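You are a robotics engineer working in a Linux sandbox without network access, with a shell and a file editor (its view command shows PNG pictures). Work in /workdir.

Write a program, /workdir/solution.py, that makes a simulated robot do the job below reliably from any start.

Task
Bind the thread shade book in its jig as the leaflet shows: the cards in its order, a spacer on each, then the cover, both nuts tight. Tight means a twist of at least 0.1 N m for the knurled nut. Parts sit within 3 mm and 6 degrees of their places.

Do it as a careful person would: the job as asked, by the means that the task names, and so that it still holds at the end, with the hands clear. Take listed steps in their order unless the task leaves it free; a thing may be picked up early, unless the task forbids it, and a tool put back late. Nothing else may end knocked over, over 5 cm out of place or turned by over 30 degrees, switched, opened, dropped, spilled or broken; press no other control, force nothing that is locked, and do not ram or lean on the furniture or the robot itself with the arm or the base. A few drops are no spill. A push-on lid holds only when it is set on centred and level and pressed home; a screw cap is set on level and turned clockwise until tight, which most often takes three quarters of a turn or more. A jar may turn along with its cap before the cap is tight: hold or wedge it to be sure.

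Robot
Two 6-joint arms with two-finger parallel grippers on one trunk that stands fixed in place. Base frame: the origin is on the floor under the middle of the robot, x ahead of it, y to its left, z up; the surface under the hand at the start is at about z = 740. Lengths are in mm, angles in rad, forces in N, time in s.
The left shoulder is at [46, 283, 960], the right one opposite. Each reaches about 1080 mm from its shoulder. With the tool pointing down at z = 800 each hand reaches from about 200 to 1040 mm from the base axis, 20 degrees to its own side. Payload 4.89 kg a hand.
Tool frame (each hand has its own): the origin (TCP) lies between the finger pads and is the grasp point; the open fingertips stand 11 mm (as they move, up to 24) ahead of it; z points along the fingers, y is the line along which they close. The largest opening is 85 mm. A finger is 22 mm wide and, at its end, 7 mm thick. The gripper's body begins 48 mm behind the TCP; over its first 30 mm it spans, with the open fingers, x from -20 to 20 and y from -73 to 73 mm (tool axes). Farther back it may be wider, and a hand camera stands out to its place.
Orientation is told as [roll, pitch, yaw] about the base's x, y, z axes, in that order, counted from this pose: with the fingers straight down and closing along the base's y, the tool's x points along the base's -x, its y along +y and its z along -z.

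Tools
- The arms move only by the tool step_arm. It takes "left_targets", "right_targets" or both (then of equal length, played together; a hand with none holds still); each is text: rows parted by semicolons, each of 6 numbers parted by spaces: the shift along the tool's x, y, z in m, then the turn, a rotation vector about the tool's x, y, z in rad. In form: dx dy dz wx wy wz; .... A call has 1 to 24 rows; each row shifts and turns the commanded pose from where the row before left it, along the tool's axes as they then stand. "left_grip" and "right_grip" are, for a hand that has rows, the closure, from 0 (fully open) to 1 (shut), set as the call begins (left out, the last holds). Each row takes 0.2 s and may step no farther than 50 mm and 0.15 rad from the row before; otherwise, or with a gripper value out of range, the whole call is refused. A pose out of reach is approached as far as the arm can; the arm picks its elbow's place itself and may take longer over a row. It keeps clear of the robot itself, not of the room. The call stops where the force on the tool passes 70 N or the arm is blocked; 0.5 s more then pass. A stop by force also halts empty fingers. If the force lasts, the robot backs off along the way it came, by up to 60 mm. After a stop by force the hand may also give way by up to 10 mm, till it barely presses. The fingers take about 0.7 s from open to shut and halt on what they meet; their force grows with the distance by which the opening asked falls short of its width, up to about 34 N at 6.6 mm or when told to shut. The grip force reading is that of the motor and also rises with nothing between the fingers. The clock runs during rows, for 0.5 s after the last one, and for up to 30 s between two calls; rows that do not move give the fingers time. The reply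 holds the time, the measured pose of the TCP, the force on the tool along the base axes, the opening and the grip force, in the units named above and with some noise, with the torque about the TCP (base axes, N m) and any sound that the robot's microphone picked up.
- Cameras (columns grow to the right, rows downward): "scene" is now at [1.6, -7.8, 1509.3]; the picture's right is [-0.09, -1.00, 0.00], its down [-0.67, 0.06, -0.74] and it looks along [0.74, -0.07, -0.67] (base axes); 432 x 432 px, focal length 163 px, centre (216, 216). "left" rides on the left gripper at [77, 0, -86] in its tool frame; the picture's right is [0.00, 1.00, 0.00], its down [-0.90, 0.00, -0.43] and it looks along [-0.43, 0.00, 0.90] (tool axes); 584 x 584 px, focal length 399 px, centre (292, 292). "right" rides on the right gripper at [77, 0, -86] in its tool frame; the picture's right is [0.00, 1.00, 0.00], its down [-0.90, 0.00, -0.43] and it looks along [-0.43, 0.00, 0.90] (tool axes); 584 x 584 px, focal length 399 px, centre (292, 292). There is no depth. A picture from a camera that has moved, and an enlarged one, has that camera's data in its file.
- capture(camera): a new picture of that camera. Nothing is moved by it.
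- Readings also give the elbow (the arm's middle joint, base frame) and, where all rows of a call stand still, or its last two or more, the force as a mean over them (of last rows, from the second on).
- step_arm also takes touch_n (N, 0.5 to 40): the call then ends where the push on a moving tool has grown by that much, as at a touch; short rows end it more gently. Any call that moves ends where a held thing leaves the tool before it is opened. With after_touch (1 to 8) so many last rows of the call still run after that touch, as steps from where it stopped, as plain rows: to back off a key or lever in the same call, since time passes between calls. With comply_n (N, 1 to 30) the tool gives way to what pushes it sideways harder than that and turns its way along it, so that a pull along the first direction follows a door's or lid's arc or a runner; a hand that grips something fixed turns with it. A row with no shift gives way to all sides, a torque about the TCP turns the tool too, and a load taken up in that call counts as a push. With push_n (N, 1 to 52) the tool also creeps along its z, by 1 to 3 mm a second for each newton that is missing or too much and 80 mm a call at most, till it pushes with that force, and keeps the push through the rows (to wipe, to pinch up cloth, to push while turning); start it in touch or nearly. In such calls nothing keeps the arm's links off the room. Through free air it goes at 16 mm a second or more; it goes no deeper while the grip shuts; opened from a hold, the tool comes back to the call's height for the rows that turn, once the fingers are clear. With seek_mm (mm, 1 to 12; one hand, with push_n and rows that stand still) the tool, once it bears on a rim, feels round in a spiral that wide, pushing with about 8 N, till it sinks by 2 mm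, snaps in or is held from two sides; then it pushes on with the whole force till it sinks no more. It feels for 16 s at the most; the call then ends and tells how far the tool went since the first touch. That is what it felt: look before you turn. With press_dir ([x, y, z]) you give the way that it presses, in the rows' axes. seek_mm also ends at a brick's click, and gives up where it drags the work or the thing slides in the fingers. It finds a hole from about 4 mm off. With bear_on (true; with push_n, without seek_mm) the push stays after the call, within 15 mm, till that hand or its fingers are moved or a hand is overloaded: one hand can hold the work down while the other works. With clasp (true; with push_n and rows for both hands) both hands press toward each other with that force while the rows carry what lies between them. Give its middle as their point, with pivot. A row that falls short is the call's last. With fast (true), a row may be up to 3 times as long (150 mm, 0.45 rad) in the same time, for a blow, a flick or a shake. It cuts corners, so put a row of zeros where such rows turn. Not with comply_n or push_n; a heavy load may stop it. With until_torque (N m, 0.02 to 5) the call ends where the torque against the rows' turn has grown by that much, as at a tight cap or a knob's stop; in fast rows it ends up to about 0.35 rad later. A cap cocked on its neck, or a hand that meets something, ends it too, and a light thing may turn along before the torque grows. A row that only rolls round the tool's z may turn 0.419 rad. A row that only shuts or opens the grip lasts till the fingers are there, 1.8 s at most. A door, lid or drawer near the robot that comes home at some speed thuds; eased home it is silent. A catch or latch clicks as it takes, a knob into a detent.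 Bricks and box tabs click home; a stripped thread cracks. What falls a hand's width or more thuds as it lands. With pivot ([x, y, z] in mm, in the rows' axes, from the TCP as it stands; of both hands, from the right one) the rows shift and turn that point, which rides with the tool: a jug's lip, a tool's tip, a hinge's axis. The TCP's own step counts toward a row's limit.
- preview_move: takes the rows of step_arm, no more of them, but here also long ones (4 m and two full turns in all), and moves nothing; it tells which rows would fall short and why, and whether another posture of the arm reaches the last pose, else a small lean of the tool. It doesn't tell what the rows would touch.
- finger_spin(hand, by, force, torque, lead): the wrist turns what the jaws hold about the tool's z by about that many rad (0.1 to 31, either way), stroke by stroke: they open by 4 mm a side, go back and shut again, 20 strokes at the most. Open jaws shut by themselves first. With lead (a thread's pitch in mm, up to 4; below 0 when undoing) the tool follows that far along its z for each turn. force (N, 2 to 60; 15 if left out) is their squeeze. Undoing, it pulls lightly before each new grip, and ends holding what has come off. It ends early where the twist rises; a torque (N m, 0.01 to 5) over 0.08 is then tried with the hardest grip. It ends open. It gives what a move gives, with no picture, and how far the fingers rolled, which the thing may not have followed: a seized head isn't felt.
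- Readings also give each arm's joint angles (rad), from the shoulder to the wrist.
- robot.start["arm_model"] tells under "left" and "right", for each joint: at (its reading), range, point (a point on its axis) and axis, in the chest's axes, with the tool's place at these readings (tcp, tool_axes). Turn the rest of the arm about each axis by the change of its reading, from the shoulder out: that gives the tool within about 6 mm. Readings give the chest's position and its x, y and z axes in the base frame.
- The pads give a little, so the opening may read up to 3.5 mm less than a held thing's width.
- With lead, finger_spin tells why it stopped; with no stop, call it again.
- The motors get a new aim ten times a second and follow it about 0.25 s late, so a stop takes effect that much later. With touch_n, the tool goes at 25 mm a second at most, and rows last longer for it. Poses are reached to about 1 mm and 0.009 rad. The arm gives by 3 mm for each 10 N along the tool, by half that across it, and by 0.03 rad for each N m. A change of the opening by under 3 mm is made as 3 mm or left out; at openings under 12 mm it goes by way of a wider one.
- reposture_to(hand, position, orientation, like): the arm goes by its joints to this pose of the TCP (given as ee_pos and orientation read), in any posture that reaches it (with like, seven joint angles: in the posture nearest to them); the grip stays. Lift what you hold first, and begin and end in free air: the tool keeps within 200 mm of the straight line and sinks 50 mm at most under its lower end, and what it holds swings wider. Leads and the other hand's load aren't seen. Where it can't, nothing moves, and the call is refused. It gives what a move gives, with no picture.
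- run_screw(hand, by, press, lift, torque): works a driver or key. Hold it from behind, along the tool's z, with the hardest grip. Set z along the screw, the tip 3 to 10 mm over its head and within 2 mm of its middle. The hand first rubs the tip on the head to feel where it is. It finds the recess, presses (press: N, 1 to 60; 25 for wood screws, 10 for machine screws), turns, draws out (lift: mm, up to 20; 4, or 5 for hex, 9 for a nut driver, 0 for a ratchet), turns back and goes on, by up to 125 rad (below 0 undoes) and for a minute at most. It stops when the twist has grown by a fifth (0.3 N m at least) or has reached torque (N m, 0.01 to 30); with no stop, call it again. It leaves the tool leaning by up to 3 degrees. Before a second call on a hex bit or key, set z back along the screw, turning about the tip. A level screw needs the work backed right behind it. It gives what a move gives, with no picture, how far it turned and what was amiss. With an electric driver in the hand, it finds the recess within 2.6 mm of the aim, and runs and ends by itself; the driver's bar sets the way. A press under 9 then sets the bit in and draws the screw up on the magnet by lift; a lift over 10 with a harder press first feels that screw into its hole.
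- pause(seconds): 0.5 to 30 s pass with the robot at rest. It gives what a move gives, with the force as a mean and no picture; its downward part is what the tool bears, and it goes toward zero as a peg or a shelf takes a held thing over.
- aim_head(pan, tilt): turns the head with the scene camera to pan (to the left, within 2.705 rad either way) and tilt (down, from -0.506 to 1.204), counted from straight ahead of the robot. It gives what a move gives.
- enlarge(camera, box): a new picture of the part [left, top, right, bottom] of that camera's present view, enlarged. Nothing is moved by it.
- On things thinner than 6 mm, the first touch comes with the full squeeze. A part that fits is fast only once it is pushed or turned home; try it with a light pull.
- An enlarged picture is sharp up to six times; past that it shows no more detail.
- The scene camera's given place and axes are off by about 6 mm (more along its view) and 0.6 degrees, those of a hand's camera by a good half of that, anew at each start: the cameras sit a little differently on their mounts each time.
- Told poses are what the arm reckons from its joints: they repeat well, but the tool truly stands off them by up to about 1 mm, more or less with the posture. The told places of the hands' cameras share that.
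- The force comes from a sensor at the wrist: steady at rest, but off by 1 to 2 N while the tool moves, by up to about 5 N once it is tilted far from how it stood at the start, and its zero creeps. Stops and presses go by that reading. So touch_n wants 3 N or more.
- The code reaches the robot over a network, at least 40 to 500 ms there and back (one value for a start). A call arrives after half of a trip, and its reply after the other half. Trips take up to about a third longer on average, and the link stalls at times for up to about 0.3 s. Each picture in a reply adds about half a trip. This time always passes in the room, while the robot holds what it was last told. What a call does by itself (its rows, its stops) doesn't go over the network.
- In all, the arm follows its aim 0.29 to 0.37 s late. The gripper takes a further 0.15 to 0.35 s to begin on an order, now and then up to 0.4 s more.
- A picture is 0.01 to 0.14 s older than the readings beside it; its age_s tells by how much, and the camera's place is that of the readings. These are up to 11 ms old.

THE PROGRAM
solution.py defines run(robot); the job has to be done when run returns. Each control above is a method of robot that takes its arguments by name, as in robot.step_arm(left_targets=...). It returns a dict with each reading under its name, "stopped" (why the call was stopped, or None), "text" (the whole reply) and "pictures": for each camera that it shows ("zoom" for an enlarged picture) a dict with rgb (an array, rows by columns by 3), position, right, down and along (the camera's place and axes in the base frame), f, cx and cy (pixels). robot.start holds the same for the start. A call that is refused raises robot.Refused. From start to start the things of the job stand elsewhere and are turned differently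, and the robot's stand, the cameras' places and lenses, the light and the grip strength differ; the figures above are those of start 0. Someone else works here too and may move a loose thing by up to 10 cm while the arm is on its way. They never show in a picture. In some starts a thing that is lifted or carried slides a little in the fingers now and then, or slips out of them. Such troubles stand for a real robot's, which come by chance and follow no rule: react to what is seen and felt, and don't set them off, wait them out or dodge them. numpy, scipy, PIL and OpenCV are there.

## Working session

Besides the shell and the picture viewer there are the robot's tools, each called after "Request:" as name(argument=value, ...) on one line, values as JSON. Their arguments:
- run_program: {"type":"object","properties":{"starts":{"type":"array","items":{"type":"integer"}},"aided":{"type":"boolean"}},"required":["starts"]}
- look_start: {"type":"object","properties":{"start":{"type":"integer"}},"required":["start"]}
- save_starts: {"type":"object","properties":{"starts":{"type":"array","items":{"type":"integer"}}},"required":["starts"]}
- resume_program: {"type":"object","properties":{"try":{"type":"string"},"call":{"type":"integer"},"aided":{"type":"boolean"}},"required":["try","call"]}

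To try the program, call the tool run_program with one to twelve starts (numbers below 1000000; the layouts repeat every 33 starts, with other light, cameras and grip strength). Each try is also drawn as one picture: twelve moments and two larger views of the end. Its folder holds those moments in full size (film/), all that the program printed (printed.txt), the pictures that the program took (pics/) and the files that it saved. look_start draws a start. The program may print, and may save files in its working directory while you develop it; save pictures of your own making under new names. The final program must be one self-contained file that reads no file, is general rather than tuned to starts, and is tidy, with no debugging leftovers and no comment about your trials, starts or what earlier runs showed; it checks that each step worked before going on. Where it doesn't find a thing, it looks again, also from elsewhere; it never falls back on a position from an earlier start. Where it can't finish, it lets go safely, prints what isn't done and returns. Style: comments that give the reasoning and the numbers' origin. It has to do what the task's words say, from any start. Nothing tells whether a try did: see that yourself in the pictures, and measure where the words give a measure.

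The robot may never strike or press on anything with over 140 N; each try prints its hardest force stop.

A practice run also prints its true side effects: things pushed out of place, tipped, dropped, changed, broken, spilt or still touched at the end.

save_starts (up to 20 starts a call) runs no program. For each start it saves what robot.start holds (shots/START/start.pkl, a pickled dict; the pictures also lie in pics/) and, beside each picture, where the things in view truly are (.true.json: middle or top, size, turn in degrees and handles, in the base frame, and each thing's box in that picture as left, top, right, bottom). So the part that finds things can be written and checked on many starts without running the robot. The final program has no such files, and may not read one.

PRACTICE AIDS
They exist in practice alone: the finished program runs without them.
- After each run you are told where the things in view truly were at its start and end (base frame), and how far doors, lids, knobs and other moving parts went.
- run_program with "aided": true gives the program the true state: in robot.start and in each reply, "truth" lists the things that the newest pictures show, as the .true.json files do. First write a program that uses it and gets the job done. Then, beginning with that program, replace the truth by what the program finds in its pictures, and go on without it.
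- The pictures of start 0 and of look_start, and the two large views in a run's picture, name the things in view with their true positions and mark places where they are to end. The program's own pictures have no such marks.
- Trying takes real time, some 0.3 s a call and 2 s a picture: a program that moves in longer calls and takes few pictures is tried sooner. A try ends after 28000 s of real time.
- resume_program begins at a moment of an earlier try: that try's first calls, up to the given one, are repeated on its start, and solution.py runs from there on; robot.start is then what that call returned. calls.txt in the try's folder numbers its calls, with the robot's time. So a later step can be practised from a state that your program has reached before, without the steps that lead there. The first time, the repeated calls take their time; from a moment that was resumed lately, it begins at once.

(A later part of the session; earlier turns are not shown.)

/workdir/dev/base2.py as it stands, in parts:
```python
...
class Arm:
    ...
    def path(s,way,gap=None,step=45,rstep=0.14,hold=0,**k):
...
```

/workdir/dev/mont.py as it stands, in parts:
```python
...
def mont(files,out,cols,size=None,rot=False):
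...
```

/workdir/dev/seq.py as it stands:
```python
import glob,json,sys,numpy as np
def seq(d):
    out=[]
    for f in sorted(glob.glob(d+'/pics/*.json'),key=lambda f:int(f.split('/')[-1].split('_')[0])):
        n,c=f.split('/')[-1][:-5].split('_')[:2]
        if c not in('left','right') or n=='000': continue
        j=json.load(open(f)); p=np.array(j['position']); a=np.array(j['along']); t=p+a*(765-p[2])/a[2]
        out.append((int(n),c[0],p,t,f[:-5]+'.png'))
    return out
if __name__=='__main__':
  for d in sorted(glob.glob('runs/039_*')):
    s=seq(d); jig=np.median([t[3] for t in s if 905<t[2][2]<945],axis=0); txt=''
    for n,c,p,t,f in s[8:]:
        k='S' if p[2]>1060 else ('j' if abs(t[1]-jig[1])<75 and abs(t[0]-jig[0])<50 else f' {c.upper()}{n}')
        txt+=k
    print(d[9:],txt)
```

Request:
run_program(starts=[3023,3024,3025,3026,3027,3028,3029,3041,3042,3050,3055,3067])

```text
start 3023: the program ran to its end; ended at 1157 s after 499 calls; force stops 0; side effects: none; picture: runs/040_start3023/film.png
truly, at the start (base frame, mm): red shade card middle [844.0, -46.0, 761.0], turned -81.0 degrees; spine spacer middle [727.0, -273.0, 760.0], turned -114.0 degrees; yellow shade card middle [898.0, 362.0, 761.0], turned -94.0 degrees; spine spacer middle [773.0, -294.0, 760.0], turned -114.0 degrees; green shade card middle [750.0, -60.0, 761.0], turned -81.0 degrees; spine spacer middle [818.0, -314.0, 760.0], turned -114.0 degrees; blue shade card middle [708.0, 375.0, 761.0], turned -94.0 degrees; spine spacer middle [864.0, -335.0, 760.0], turned -114.0 degrees; purple shade card middle [938.0, -32.0, 761.0], turned -81.0 degrees; spine spacer middle [910.0, -355.0, 760.0], turned -114.0 degrees; stitched cover middle [803.0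, 368.0, 761.0], turned -94.0 degrees; knurled nut middle [984.0, 448.0, 746.0], turned -68.0 degrees; knurled nut middle [814.0, 252.0, 746.0], turned -88.0 degrees; left card rest middle [803.0, 368.0, 749.0], turned -94.0 degrees; back board middle [811.0, 130.0, 770.0], turned -90.0 degrees
truly, at the end (base frame, mm): yellow shade card middle [812.0, 130.0, 760.0], turned -90.0 degrees; purple shade card middle [812.0, 131.0, 775.0], turned -90.0 degrees; stitched cover middle [812.0, 130.0, 779.0], turned -91.0 degrees; knurled nut middle [832.0, 80.0, 788.0], turned 24.0 degrees; knurled nut middle [832.0, 180.0, 788.0], turned 69.0 degrees; left card rest middle [803.0, 368.0, 749.0], turned -94.0 degrees; spacer rest middle [818.0, -314.0, 749.0], turned -114.0 degrees

start 3024: the program ran to its end; ended at 964 s after 381 calls; force stops 0; side effects: none; picture: runs/040_start3024/film.png
truly, at the start (base frame, mm): red shade card middle [836.0, -86.0, 761.0], turned -93.0 degrees; spine spacer middle [728.0, -371.0, 760.0], turned -79.0 degrees; yellow shade card middle [944.0, 288.0, 761.0], turned -85.0 degrees; spine spacer middle [777.0, -361.0, 760.0], turned -79.0 degrees; green shade card middle [741.0, -82.0, 761.0], turned -93.0 degrees; spine spacer middle [826.0, -351.0, 760.0], turned -79.0 degrees; blue shade card middle [755.0, 270.0, 761.0], turned -85.0 degrees; spine spacer middle [875.0, -341.0, 760.0], turned -79.0 degrees; purple shade card middle [931.0, -91.0, 761.0], turned -93.0 degrees; spine spacer middle [924.0, -331.0, 760.0], turned -79.0 degrees; stitched cover middle [850.0, 279.0, 761.0], turned -85.0 degrees; knurled nut middle [1088.0, 296.0, 746.0], turned 52.0 degrees; knurled nut middle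 [828.0, 406.0, 746.0], turned -77.0 degrees; left card rest middle [850.0, 279.0, 749.0], turned -85.0 degrees; back board middle [861.0, 80.0, 770.0], turned -90.0 degrees; spacer rest middle [826.0, -351.0, 749.0], turned -79.0 degrees
truly, at the end (base frame, mm): red shade card middle [862.0, 80.0, 755.0], turned -90.0 degrees; yellow shade card middle [861.0, 80.0, 760.0], turned -90.0 degrees; purple shade card middle [862.0, 79.0, 775.0], turned -90.0 degrees; spine spacer middle [882.0, 78.0, 776.0], turned -90.0 degrees; stitched cover middle [862.0, 80.0, 779.0], turned -91.0 degrees; knurled nut middle [882.0, 29.0, 788.0], turned -7.0 degrees; knurled nut middle [882.0, 129.0, 788.0], turned 35.0 degrees; spacer rest middle [826.0, -351.0, 749.0], turned -79.0 degrees; left card rest middle [850.0, 279.0, 749.0], turned -85.0 degrees

start 3025: the program ran to its end; ended at 1081 s after 386 calls; force stops 0; side effects: none; picture: runs/040_start3025/film.png
truly, at the start (base frame, mm): red shade card middle [802.0, -192.0, 761.0], turned -93.0 degrees; spine spacer middle [789.0, -370.0, 760.0], turned -97.0 degrees; yellow shade card middle [941.0, 169.0, 761.0], turned -103.0 degrees; spine spacer middle [838.0, -376.0, 760.0], turned -97.0 degrees; green shade card middle [707.0, -186.0, 761.0], turned -93.0 degrees; spine spacer middle [888.0, -381.0, 760.0], turned -97.0 degrees; blue shade card middle [756.0, 212.0, 761.0], turned -103.0 degrees; spine spacer middle [938.0, -387.0, 760.0], turned -97.0 degrees; purple shade card middle [896.0, -198.0, 761.0], turned -93.0 degrees; spine spacer middle [987.0, -393.0, 760.0], turned -97.0 degrees; stitched cover middle [849.0, 190.0, 761.0], turned -103.0 degrees; knurled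 nut middle [827.0, 314.0, 746.0], turned 0.0 degrees; knurled nut middle [633.0, 355.0, 746.0], turned 40.0 degrees; left card rest middle [849.0, 190.0, 749.0], turned -103.0 degrees; spacer rest middle [888.0, -381.0, 749.0], turned -97.0 degrees; right card rest middle [802.0, -192.0, 749.0], turned -93.0 degrees
truly, at the end (base frame, mm): red shade card middle [812.0, -21.0, 755.0], turned -90.0 degrees; spine spacer middle [832.0, -20.0, 756.0], turned -90.0 degrees; yellow shade card middle [811.0, -20.0, 760.0], turned -90.0 degrees; green shade card middle [810.0, -21.0, 765.0], turned -89.0 degrees; spine spacer middle [831.0, -20.0, 766.0], turned -89.0 degrees; blue shade card middle [812.0, -20.0, 770.0], turned -90.0 degrees; spine spacer middle [832.0, -21.0, 771.0], turned -89.0 degrees; purple shade card middle [812.0, -21.0, 775.0], turned -89.0 degrees; spine spacer middle [831.0, -21.0, 776.0], turned -89.0 degrees; stitched cover middle [811.0, -21.0, 779.0], turned -90.0 degrees; knurled nut middle [831.0, 30.0, 788.0], turned 161.0 degrees; knurled nut middle [832.0, -70.0, 788.0], turned -26.0 degrees; spacer rest middle [888.0, -381.0, 749.0], turned -97.0 degrees; right card rest middle [802.0, -192.0, 749.0], turned -93.0 degrees

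start 3026: the program ran to its end; ended at 962 s after 378 calls; force stops 0; side effects: none; picture: runs/040_start3026/film.png
truly, at the start (base frame, mm): red shade card middle [889.0, -27.0, 761.0], turned -82.0 degrees; spine spacer middle [710.0, -293.0, 760.0], turned -69.0 degrees; yellow shade card middle [902.0, 366.0, 761.0], turned -94.0 degrees; spine spacer middle [757.0, -276.0, 760.0], turned -69.0 degrees; green shade card middle [795.0, -40.0, 761.0], turned -82.0 degrees; spine spacer middle [803.0, -258.0, 760.0], turned -69.0 degrees; blue shade card middle [713.0, 378.0, 761.0], turned -94.0 degrees; spine spacer middle [850.0, -240.0, 760.0], turned -69.0 degrees; purple shade card middle [984.0, -14.0, 761.0], turned -82.0 degrees; spine spacer middle [897.0, -223.0, 760.0], turned -69.0 degrees; stitched cover middle [807.0, 372.0, 761.0], turned -94.0 degrees; knurled nut middle [894.0, 201.0, 746.0], turned -78.0 degrees; spacer rest middle [803.0, -258.0, 749.0], turned -69.0 degrees; right card rest middle [889.0, -27.0, 749.0], turned -82.0 degrees; back board middle [811.0, 180.0, 770.0], turned -90.0 degrees; left card rest middle [807.0, 372.0, 749.0], turned -94.0 degrees
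truly, at the end (base frame, mm): red shade card middle [812.0, 180.0, 755.0], turned -90.0 degrees; yellow shade card middle [811.0, 180.0, 760.0], turned -91.0 degrees; blue shade card middle [811.0, 180.0, 770.0], turned -90.0 degrees; purple shade card middle [811.0, 180.0, 775.0], turned -91.0 degrees; stitched cover middle [811.0, 180.0, 779.0], turned -91.0 degrees; knurled nut middle [831.0, 129.0, 788.0], turned 154.0 degrees; knurled nut middle [832.0, 229.0, 788.0], turned -162.0 degrees; left card rest middle [807.0, 372.0, 749.0], turned -94.0 degrees; spacer rest middle [803.0, -258.0, 749.0], turned -69.0 degrees

start 3027: the program ran to its end; ended at 1073 s after 380 calls; force stops 0; side effects: none; picture: runs/040_start3027/film.png
truly, at the start (base frame, mm): red shade card middle [829.0, -174.0, 761.0], turned -87.0 degrees; spine spacer middle [671.0, -408.0, 760.0], turned -70.0 degrees; yellow shade card middle [900.0, 279.0, 761.0], turned -81.0 degrees; spine spacer middle [718.0, -391.0, 760.0], turned -70.0 degrees; green shade card middle [734.0, -179.0, 761.0], turned -87.0 degrees; spine spacer middle [765.0, -374.0, 760.0], turned -70.0 degrees; blue shade card middle [712.0, 249.0, 761.0], turned -81.0 degrees; spine spacer middle [812.0, -357.0, 760.0], turned -70.0 degrees; purple shade card middle [924.0, -169.0, 761.0], turned -87.0 degrees; spine spacer middle [859.0, -341.0, 760.0], turned -70.0 degrees; stitched cover middle [806.0, 264.0, 761.0], turned -81.0 degrees; knurled nut middle [847.0, 439.0, 746.0], turned -58.0 degrees; knurled nut middle [659.0, 412.0, 746.0], turned -69.0 degrees; left card rest middle [806.0, 264.0, 749.0], turned -81.0 degrees; spacer rest middle [765.0, -374.0, 749.0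], turned -70.0 degrees; back board middle [811.0, 30.0, 770.0], turned -90.0 degrees
truly, at the end (base frame, mm): yellow shade card middle [811.0, 30.0, 760.0], turned -90.0 degrees; green shade card middle [811.0, 30.0, 765.0], turned -90.0 degrees; blue shade card middle [811.0, 31.0, 770.0], turned -90.0 degrees; purple shade card middle [811.0, 31.0, 775.0], turned -90.0 degrees; stitched cover middle [811.0, 31.0, 779.0], turned -90.0 degrees; knurled nut middle [832.0, 80.0, 788.0], turned 70.0 degrees; knurled nut middle [832.0, -20.0, 788.0], turned -125.0 degrees; spacer rest middle [765.0, -374.0, 749.0], turned -70.0 degrees; left card rest middle [806.0, 264.0, 749.0], turned -81.0 degrees

start 3028: the program ran to its end; ended at 1007 s after 409 calls; force stops 0; side effects: none; picture: runs/040_start3028/film.png
truly, at the start (base frame, mm): red shade card middle [860.0, -67.0, 761.0], turned -92.0 degrees; spine spacer middle [714.0, -322.0, 760.0], turned -79.0 degrees; yellow shade card middle [957.0, 314.0, 761.0], turned -101.0 degrees; spine spacer middle [763.0, -313.0, 760.0], turned -79.0 degrees; green shade card middle [765.0, -64.0, 761.0], turned -92.0 degrees; spine spacer middle [812.0, -304.0, 760.0], turned -79.0 degrees; blue shade card middle [771.0, 352.0, 761.0], turned -101.0 degrees; spine spacer middle [861.0, -295.0, 760.0], turned -79.0 degrees; purple shade card middle [955.0, -70.0, 761.0], turned -92.0 degrees; spine spacer middle [911.0, -286.0, 760.0], turned -79.0 degrees; stitched cover middle [864.0, 333.0, 761.0], turned -101.0 degrees; knurled nut middle [765.0, 140.0, 746.0], turned 100.0 degrees
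truly, at the end (base frame, mm): yellow shade card middle [861.0, 130.0, 760.0], turned -90.0 degrees; green shade card middle [862.0, 129.0, 765.0], turned -90.0 degrees; blue shade card middle [862.0, 130.0, 770.0], turned -90.0 degrees; purple shade card middle [861.0, 129.0, 775.0], turned -90.0 degrees; stitched cover middle [861.0, 130.0, 779.0], turned -90.0 degrees; knurled nut middle [882.0, 80.0, 788.0], turned -39.0 degrees; knurled nut middle [882.0, 180.0, 788.0], turned 145.0 degrees; spacer rest middle [812.0, -304.0, 749.0], turned -79.0 degrees; left card rest middle [864.0, 333.0, 749.0], turned -101.0 degrees

start 3029: the program ran to its end; ended at 919 s after 352 calls; force stops 0; side effects: none; picture: runs/040_start3029/film.png
truly, at the start (base frame, mm): red shade card middle [847.0, -111.0, 761.0], turned -99.0 degrees; spine spacer middle [738.0, -327.0, 760.0], turned -98.0 degrees; yellow shade card middle [860.0, 299.0, 761.0], turned -75.0 degrees; spine spacer middle [787.0, -334.0, 760.0], turned -98.0 degrees; green shade card middle [753.0, -95.0, 761.0], turned -99.0 degrees; spine spacer middle [837.0, -340.0, 760.0], turned -98.0 degrees; blue shade card middle [676.0, 251.0, 761.0], turned -75.0 degrees; spine spacer middle [886.0, -347.0, 760.0], turned -98.0 degrees; purple shade card middle [941.0, -126.0, 761.0], turned -99.0 degrees; spine spacer middle [936.0, -354.0, 760.0], turned -98.0 degrees; stitched cover middle [768.0, 275.0, 761.0], turned -75.0 degrees; spacer rest middle [837.0, -340.0, 749.0], turned -98.0 degrees; left card rest middle [768.0, 275.0, 749.0], turned -75.0 degrees; back board middle [811.0, 80.0, 770.0], turned -90.0 degrees; right card rest middle [847.0, -111.0, 749.0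], turned -99.0 degrees
truly, at the end (base frame, mm): red shade card middle [811.0, 80.0, 755.0], turned -90.0 degrees; yellow shade card middle [812.0, 81.0, 760.0], turned -90.0 degrees; purple shade card middle [812.0, 80.0, 775.0], turned -90.0 degrees; stitched cover middle [812.0, 80.0, 779.0], turned -90.0 degrees; knurled nut middle [832.0, 30.0, 788.0], turned -143.0 degrees; knurled nut middle [832.0, 130.0, 788.0], turned -4.0 degrees; left card rest middle [768.0, 275.0, 749.0], turned -75.0 degrees; spacer rest middle [837.0, -340.0, 749.0], turned -98.0 degrees

start 3041: the program ran to its end; ended at 917 s after 359 calls; force stops 0; side effects: none; picture: runs/040_start3041/film.png
truly, at the start (base frame, mm): red shade card middle [865.0, -99.0, 761.0], turned -80.0 degrees; spine spacer middle [714.0, -322.0, 760.0], turned -78.0 degrees; yellow shade card middle [952.0, 352.0, 761.0], turned -80.0 degrees; spine spacer middle [763.0, -312.0, 760.0], turned -78.0 degrees; green shade card middle [772.0, -115.0, 761.0], turned -80.0 degrees; spine spacer middle [811.0, -301.0, 760.0], turned -78.0 degrees; blue shade card middle [765.0, 318.0, 761.0], turned -80.0 degrees; spine spacer middle [860.0, -290.0, 760.0], turned -78.0 degrees; purple shade card middle [959.0, -83.0, 761.0], turned -80.0 degrees; spine spacer middle [909.0, -279.0, 760.0], turned -78.0 degrees; stitched cover middle [858.0, 335.0, 761.0], turned -80.0 degrees; knurled nut middle [792.0, 190.0, 746.0], turned 156.0 degrees; knurled nut middle [769.0, 458.0, 746.0], turned -102.0 degrees; spacer rest middle [811.0, -301.0, 749.0], turned -78.0 degrees; left card rest middle [858.0, 335.0, 749.0], turned -80.0 degrees; back board middle [811.0, 80.0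, 770.0], turned -90.0 degrees
truly, at the end (base frame, mm): red shade card middle [812.0, 80.0, 755.0], turned -90.0 degrees; yellow shade card middle [812.0, 81.0, 760.0], turned -90.0 degrees; purple shade card middle [811.0, 80.0, 775.0], turned -89.0 degrees; stitched cover middle [811.0, 80.0, 779.0], turned -90.0 degrees; knurled nut middle [832.0, 30.0, 788.0], turned -65.0 degrees; knurled nut middle [832.0, 130.0, 788.0], turned 164.0 degrees; spacer rest middle [811.0, -301.0, 749.0], turned -78.0 degrees; left card rest middle [858.0, 335.0, 749.0], turned -80.0 degrees

start 3042: the program ran to its end; ended at 1142 s after 420 calls; force stops 0; side effects: none; picture: runs/040_start3042/film.png
truly, at the start (base frame, mm): red shade card middle [849.0, -102.0, 761.0], turned -88.0 degrees; spine spacer middle [683.0, -350.0, 760.0], turned -76.0 degrees; yellow shade card middle [938.0, 325.0, 761.0], turned -93.0 degrees; spine spacer middle [731.0, -338.0, 760.0], turned -76.0 degrees; green shade card middle [754.0, -104.0, 761.0], turned -88.0 degrees; spine spacer middle [780.0, -327.0, 760.0], turned -76.0 degrees; blue shade card middle [748.0, 336.0, 761.0], turned -93.0 degrees; spine spacer middle [828.0, -315.0, 760.0], turned -76.0 degrees; purple shade card middle [944.0, -99.0, 761.0], turned -88.0 degrees; spine spacer middle [877.0, -303.0, 760.0], turned -76.0 degrees; stitched cover middle [843.0, 330.0, 761.0], turned -93.0 degrees; knurled nut middle [892.0, 88.0, 746.0], turned -180.0 degrees; knurled nut middle [740.0, 213.0, 746.0], turned -93.0 degrees; left card rest middle [843.0, 330.0, 749.0], turned -93.0 degrees; spacer rest middle [780.0, -327.0, 749.0], turned -76.0 degrees; back board middle [811.0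, 80.0, 770.0], turned -90.0 degrees
truly, at the end (base frame, mm): green shade card middle [812.0, 79.0, 765.0], turned -90.0 degrees; purple shade card middle [812.0, 79.0, 775.0], turned -90.0 degrees; stitched cover middle [812.0, 80.0, 779.0], turned -90.0 degrees; knurled nut middle [832.0, 130.0, 788.0], turned 94.0 degrees; knurled nut middle [832.0, 30.0, 788.0], turned -20.0 degrees; spacer rest middle [780.0, -327.0, 749.0], turned -76.0 degrees; left card rest middle [843.0, 330.0, 749.0], turned -93.0 degrees

start 3050: the program ran to its end; ended at 1107 s after 392 calls; force stops 0; side effects: none; picture: runs/040_start3050/film.png
truly, at the start (base frame, mm): red shade card middle [909.0, -184.0, 761.0], turned -86.0 degrees; spine spacer middle [692.0, -387.0, 760.0], turned -90.0 degrees; yellow shade card middle [998.0, 258.0, 761.0], turned -96.0 degrees; spine spacer middle [742.0, -387.0, 760.0], turned -90.0 degrees; green shade card middle [814.0, -190.0, 761.0], turned -86.0 degrees; spine spacer middle [792.0, -387.0, 760.0], turned -90.0 degrees; blue shade card middle [809.0, 279.0, 761.0], turned -96.0 degrees; spine spacer middle [842.0, -387.0, 760.0], turned -90.0 degrees; purple shade card middle [1004.0, -178.0, 761.0], turned -86.0 degrees; spine spacer middle [892.0, -387.0, 760.0], turned -90.0 degrees; stitched cover middle [903.0, 269.0, 761.0], turned -96.0 degrees; knurled nut middle [940.0, 150.0, 746.0], turned -153.0 degrees; knurled nut middle [892.0, 407.0, 746.0], turned 111.0 degrees; spacer rest middle [792.0, -387.0, 749.0], turned -90.0 degrees; right card rest middle [909.0, -184.0, 749.0], turned -86.0 degrees; left card rest middle [903.0, 269.0, 749.0], turned -96.0 degrees
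truly, at the end (base frame, mm): red shade card middle [862.0, 30.0, 755.0], turned -90.0 degrees; yellow shade card middle [862.0, 29.0, 760.0], turned -90.0 degrees; purple shade card middle [862.0, 29.0, 775.0], turned -90.0 degrees; stitched cover middle [862.0, 29.0, 779.0], turned -90.0 degrees; knurled nut middle [882.0, 79.0, 788.0], turned 171.0 degrees; knurled nut middle [882.0, -21.0, 788.0], turned 41.0 degrees; spacer rest middle [792.0, -387.0, 749.0], turned -90.0 degrees; left card rest middle [903.0, 269.0, 749.0], turned -96.0 degrees

start 3055: the program ran to its end; ended at 1138 s after 411 calls; force stops 0; side effects: none; picture: runs/040_start3055/film.png
truly, at the start (base frame, mm): red shade card middle [805.0, -119.0, 761.0], turned -102.0 degrees; spine spacer middle [661.0, -337.0, 760.0], turned -94.0 degrees; yellow shade card middle [864.0, 266.0, 761.0], turned -99.0 degrees; spine spacer middle [711.0, -340.0, 760.0], turned -94.0 degrees; green shade card middle [713.0, -99.0, 761.0], turned -102.0 degrees; spine spacer middle [761.0, -343.0, 760.0], turned -94.0 degrees; blue shade card middle [676.0, 294.0, 761.0], turned -99.0 degrees; spine spacer middle [811.0, -347.0, 760.0], turned -94.0 degrees; purple shade card middle [898.0, -139.0, 761.0], turned -102.0 degrees; spine spacer middle [861.0, -350.0, 760.0], turned -94.0 degrees; stitched cover middle [770.0, 280.0, 761.0], turned -99.0 degrees; knurled nut middle [870.0, 108.0, 746.0], turned 40.0 degrees; knurled nut middle [914.0, 405.0, 746.0], turned -23.0 degrees; spacer rest middle [761.0, -343.0, 749.0], turned -94.0 degrees; left card rest middle [770.0, 280.0, 749.0], turned -99.0 degrees; right card rest middle [805.0, -119.0, 749.0], turned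 -102.0 degrees
truly, at the end (base frame, mm): yellow shade card middle [812.0, 80.0, 760.0], turned -90.0 degrees; green shade card middle [812.0, 79.0, 765.0], turned -90.0 degrees; blue shade card middle [812.0, 80.0, 770.0], turned -90.0 degrees; purple shade card middle [812.0, 79.0, 775.0], turned -89.0 degrees; stitched cover middle [812.0, 80.0, 779.0], turned -90.0 degrees; knurled nut middle [832.0, 130.0, 788.0], turned 96.0 degrees; knurled nut middle [832.0, 30.0, 788.0], turned -78.0 degrees; spacer rest middle [761.0, -343.0, 749.0], turned -94.0 degrees; left card rest middle [770.0, 280.0, 749.0], turned -99.0 degrees

start 3067: the program ran to its end; ended at 1043 s after 357 calls; force stops 0; side effects: none; picture: runs/040_start3067/film.png
truly, at the start (base frame, mm): red shade card middle [796.0, -115.0, 761.0], turned -81.0 degrees; spine spacer middle [701.0, -316.0, 760.0], turned -97.0 degrees; yellow shade card middle [878.0, 315.0, 761.0], turned -76.0 degrees; spine spacer middle [751.0, -322.0, 760.0], turned -97.0 degrees; green shade card middle [702.0, -130.0, 761.0], turned -81.0 degrees; spine spacer middle [801.0, -328.0, 760.0], turned -97.0 degrees; blue shade card middle [694.0, 268.0, 761.0], turned -76.0 degrees; spine spacer middle [850.0, -333.0, 760.0], turned -97.0 degrees; purple shade card middle [890.0, -99.0, 761.0], turned -81.0 degrees; spine spacer middle [900.0, -339.0, 760.0], turned -97.0 degrees; stitched cover middle [786.0, 292.0, 761.0], turned -76.0 degrees; knurled nut middle [716.0, 108.0, 746.0], turned -175.0 degrees; knurled nut middle [870.0, 150.0, 746.0], turned -75.0 degrees; spacer rest middle [801.0, -328.0, 749.0], turned -97.0 degrees; back board middle [811.0, 80.0,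 770.0], turned -90.0 degrees; left card rest middle [786.0, 292.0, 749.0], turned -76.0 degrees
truly, at the end (base frame, mm): yellow shade card middle [812.0, 80.0, 760.0], turned -90.0 degrees; purple shade card middle [812.0, 79.0, 775.0], turned -90.0 degrees; stitched cover middle [812.0, 80.0, 779.0], turned -90.0 degrees; knurled nut middle [832.0, 130.0, 788.0], turned -130.0 degrees; knurled nut middle [832.0, 30.0, 788.0], turned -18.0 degrees; spacer rest middle [801.0, -328.0, 749.0], turned -97.0 degrees; left card rest middle [786.0, 292.0, 749.0], turned -76.0 degrees
```

```bash
cd /workdir; cmp solution.py runs/040_start3067/solution.py && echo same; echo "printed:"; cat runs/040_*/printed.txt; sed -i "s#runs/039_\*#runs/'+sys.argv[1]+'_*#" dev/seq.py; python3 dev/seq.py 040; for d in runs/040_*; do echo -n "$(grep -c finger_spin $d/calls.txt) "; done; cat > /tmp/a.py <<'E'
import sys,cv2,glob; sys.path.insert(0,'dev'); from seq import seq; from mont import mont
ims=[]
for d in sorted(glob.glob('runs/040_*')):
    im=cv2.imread(seq(d)[-1][4]); cv2.putText(im,d[-4:],(8,40),0,1.2,(0,0,255),2); ims.append(im)
mont(ims,'/tmp/m.png',6,300)
E
python3 /tmp/a.py
```

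```text
same
printed:
start3023 jSSSSSS R74jjj R99jjj L125jjjjj R159jjjjjjjj R195jjj R220jjj R242jjj L265jjj R289jjjjjjj L331jjjjj R364jjj L385jjj L408 L411jjj L445 L447jSSSSSS L476 L478jjjjjjjjj
start3024 jSSSSSS R75jjj R100jjj L129jjj R151jjj R175jjj R199jjj L223jjj R245jjj R268jjj R291jjj L318jjj L341 L344jjj L374 L376jjjjjjj
start3025 jjjjSSSSSS R89jjj R111jjj L137 L144jjj R168jjj R194jjj R220jjj L242jjj R267jjj R291jjj R311 R317jjj L341jjj L364 L368jjj L400 L402jjjjj
start3026 jSSSSSS R75jjj R99jjj L123jjj R149jjj R176jjj R196jjj L220jjj R247jjj R271 L279jjj R301jjj L327jjj L350 L352jjj L384 L386jjjjj
start3027 jSSSSSS R75jjj R98jjj L122jjj R145jjj R167jjj R188jjj L212jjj R235jjj R261jjj R282jjj L307jjj L327 L329SSSSSS L356 L359jjj L391 L393jjjjj
start3028 jSSSSSS R74jjj R100jjj L123jjj R151jjj R177jjj R201jjj L226jjj R253jjjjj R291jjj R311jjj L338jSSSSSS L373jjj L395 L397jjj L424 L426jjjjj
start3029 jSSSSSS R75jjj R100jjj L123jjj R145jjj R172jjj R192jjj L217jjj R239jjj R265jjj R285jjj L306jjj L332 L334jjj L364 L366jjjjj
start3041 jSSSSSS R74jjj R96jjj L123jjj R148jjj R173jjj R193jjj L215jjj R238jjj R258 L266jjj R287jjj L309jjj L330 L333jjj L363 L366jjjjj
start3042 jSSSSSS R75jjjjj R112jjj L139jjjjjjj R177jjjjjjj R217jjj R241jjj L265jjj R292jjjjj R326jjj R346jjj L372jjj L395 L397jjj L431 L433jjjjj
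start3050 jSSSSSS R76jjj R99jjj L122 L129 L136 L143 L150jjj R175jjj R196jjj R216jjj L238jjj R261jjj R284 R291jjjjj R325jjj L349jjj L369 L371jjj L402 L404jjjjj
start3055 jSSSSSS R75jjjjj R110jjj L141jjjjjjj R189jjj R217jjj R238jjj L262jjj R291jjj R318jjj R341jjj L365jjjjjjjjjj L422 L424jjjjj
start3067 jSSSSSS R75jjj R98jjj L124jjj R150jjj R175jjj R196jjj L217jjj R239jjj R260jjj R281jjj L308jjj L331 L333jjjjjjjjjj
7 7 7 7 7 7 7 7 7 7 7 7 
```

View /tmp/m.png

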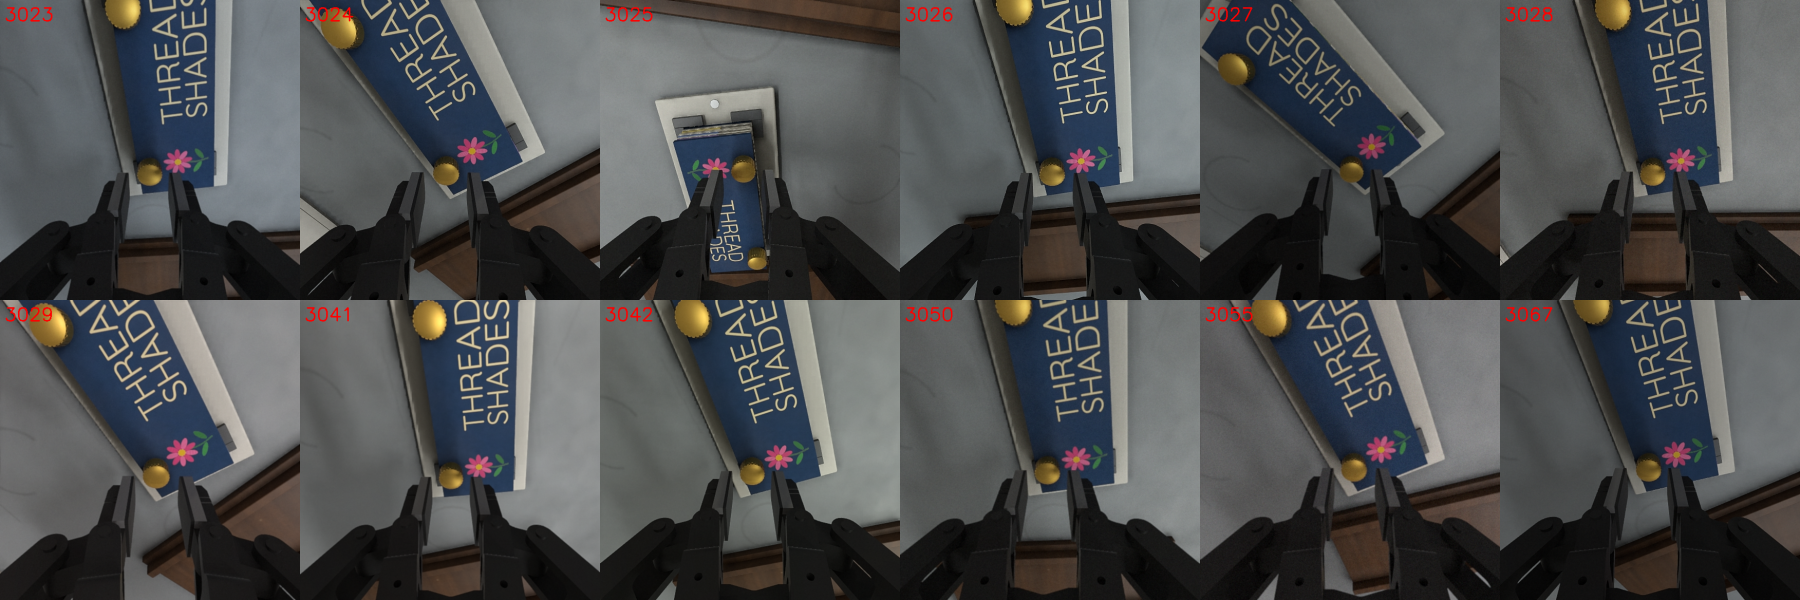

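```bash
cd /workdir; cat > /tmp/a.py <<'E'
import sys,cv2,glob; sys.path.insert(0,'dev'); from seq import seq; from mont import mont
def show(spec,out):
    ims=[]
    for s,lo,hi in spec:
        for n,c,p,t,f in seq(f'runs/040_start{s}'):
            if lo<=n<=hi and p[2]<1060:
                im=cv2.imread(f); cv2.putText(im,f'{s}:{n}',(8,40),0,1.3,(0,0,255),3); ims.append(im)
    mont(ims,out,8,240); print(len(ims))
show([(3023,159,194),(3023,445,510),(3027,327,359),(3028,338,373)],'/tmp/m.png')
show([(3042,139,216),(3055,141,188),(3055,385,421),(3050,122,150)],'/tmp/n.png')
E
python3 /tmp/a.py; sed -n '/^3[01][0-9] /p' runs/040_start3027/calls.txt | head -20 | tr '\n' ';'
```

```text
23
35
300 599.7 s capture;301 606.0 s step_arm;302 608.2 s step_arm;303 611.6 s step_arm;304 611.9 s capture;305 614.5 s step_arm;306 614.9 s capture;307 621.1 s step_arm;308 623.3 s step_arm;309 623.6 s capture;310 629.9 s step_arm;311 632.1 s step_arm;312 634.9 s step_arm;313 635.2 s capture;314 641.8 s step_arm;315 643.2 s step_arm;316 643.5 s capture;317 645.1 s step_arm;318 647.2 s step_arm;319 649.0 s step_arm;
```

View /tmp/m.png

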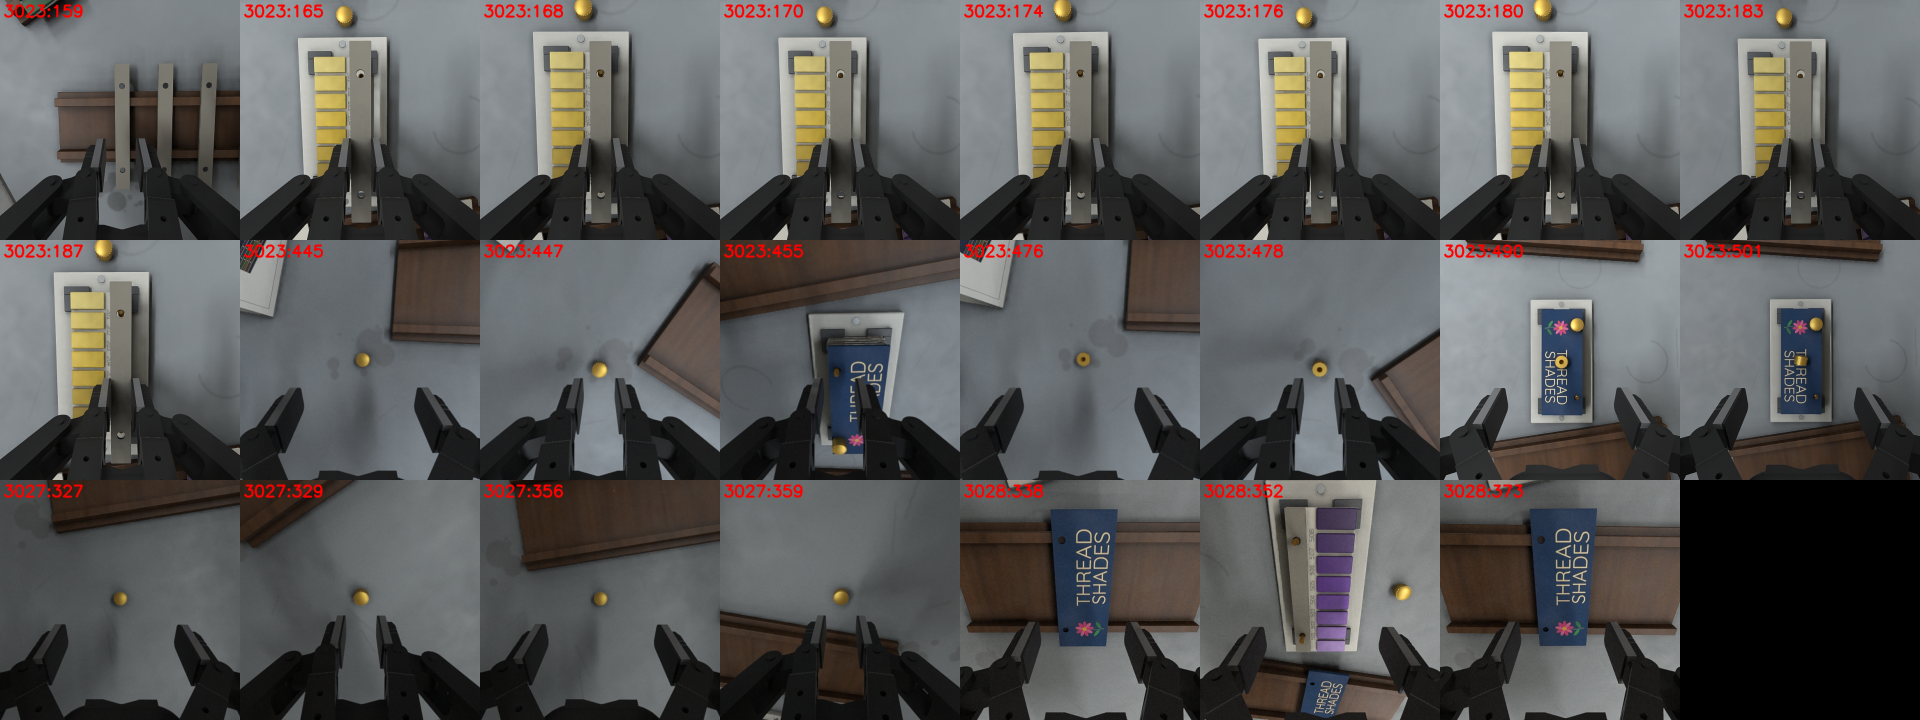

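View /tmp/n.png

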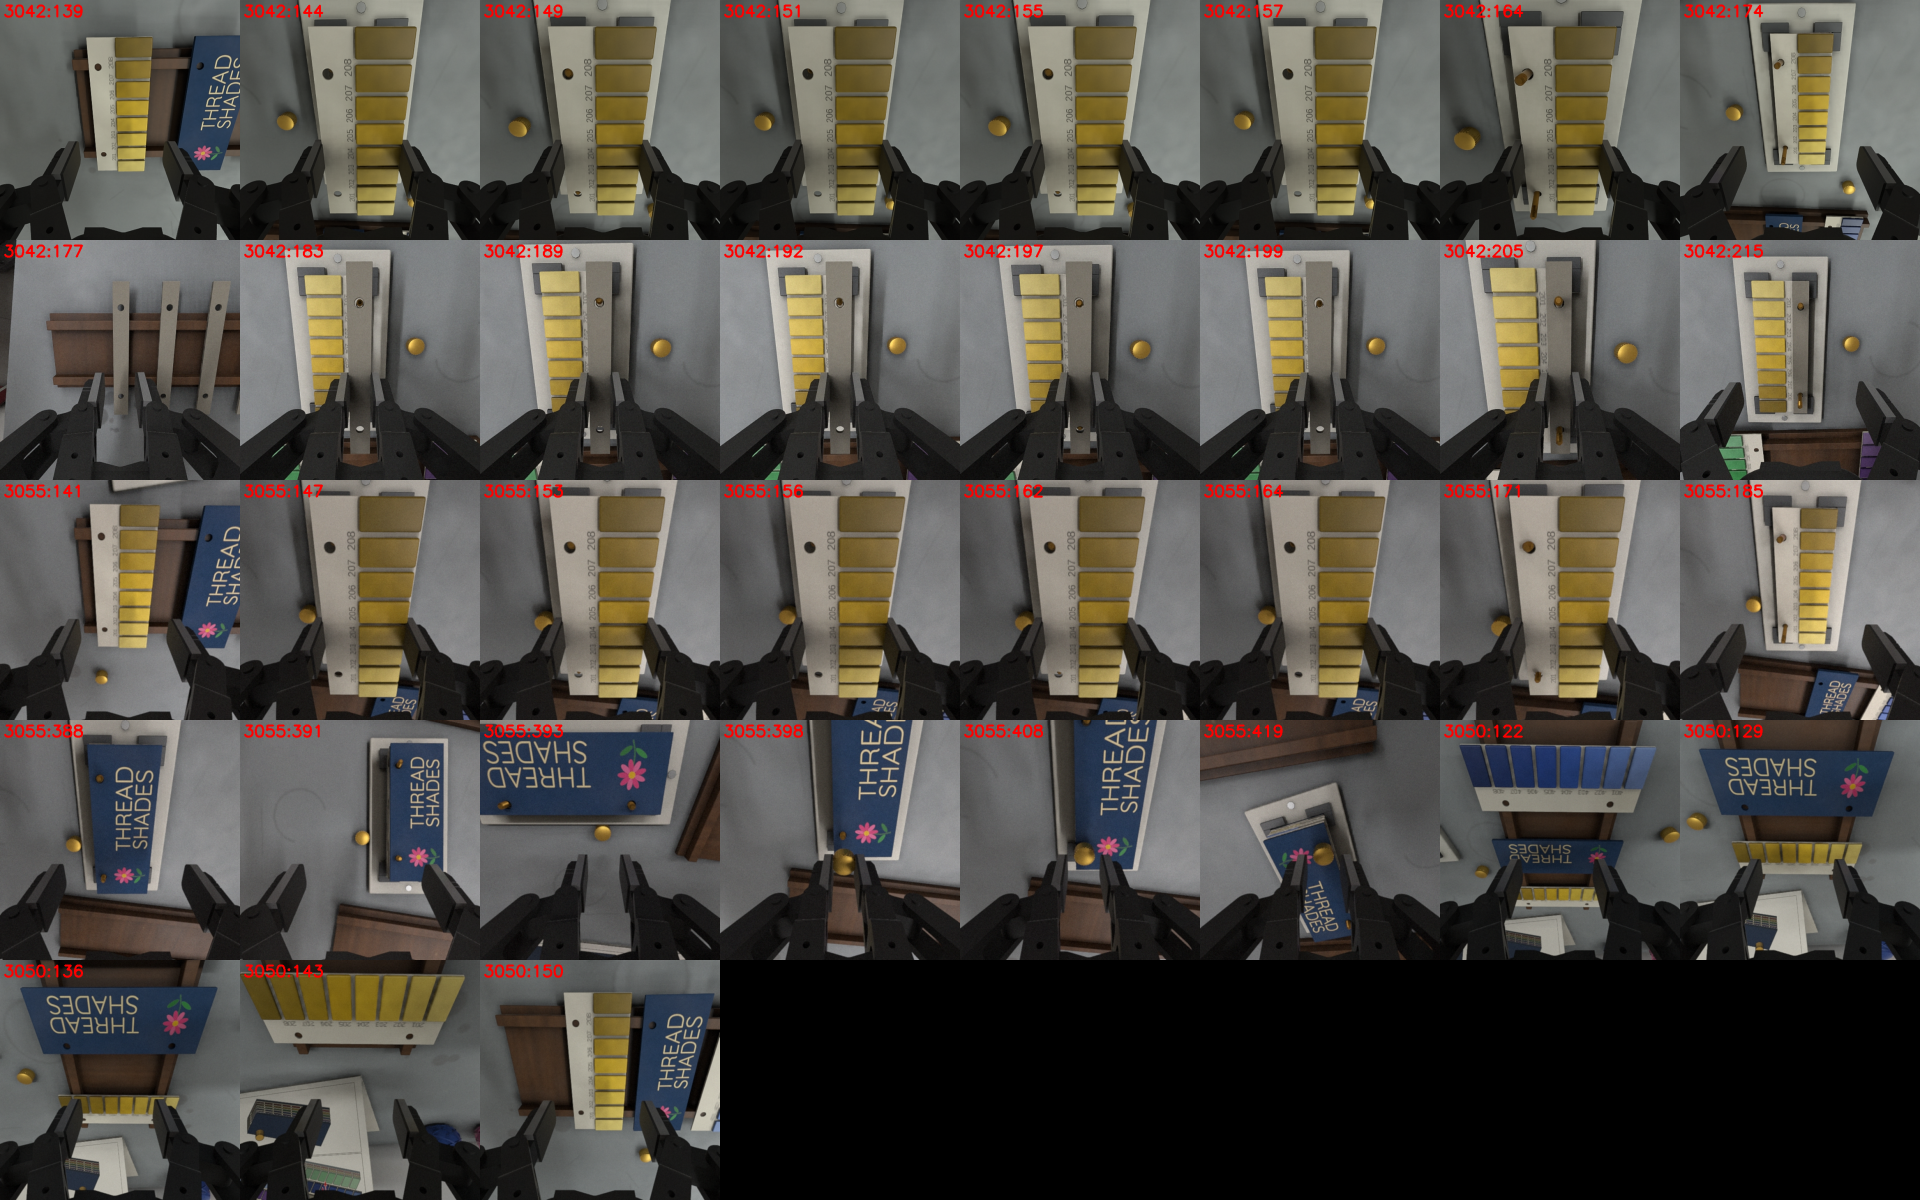

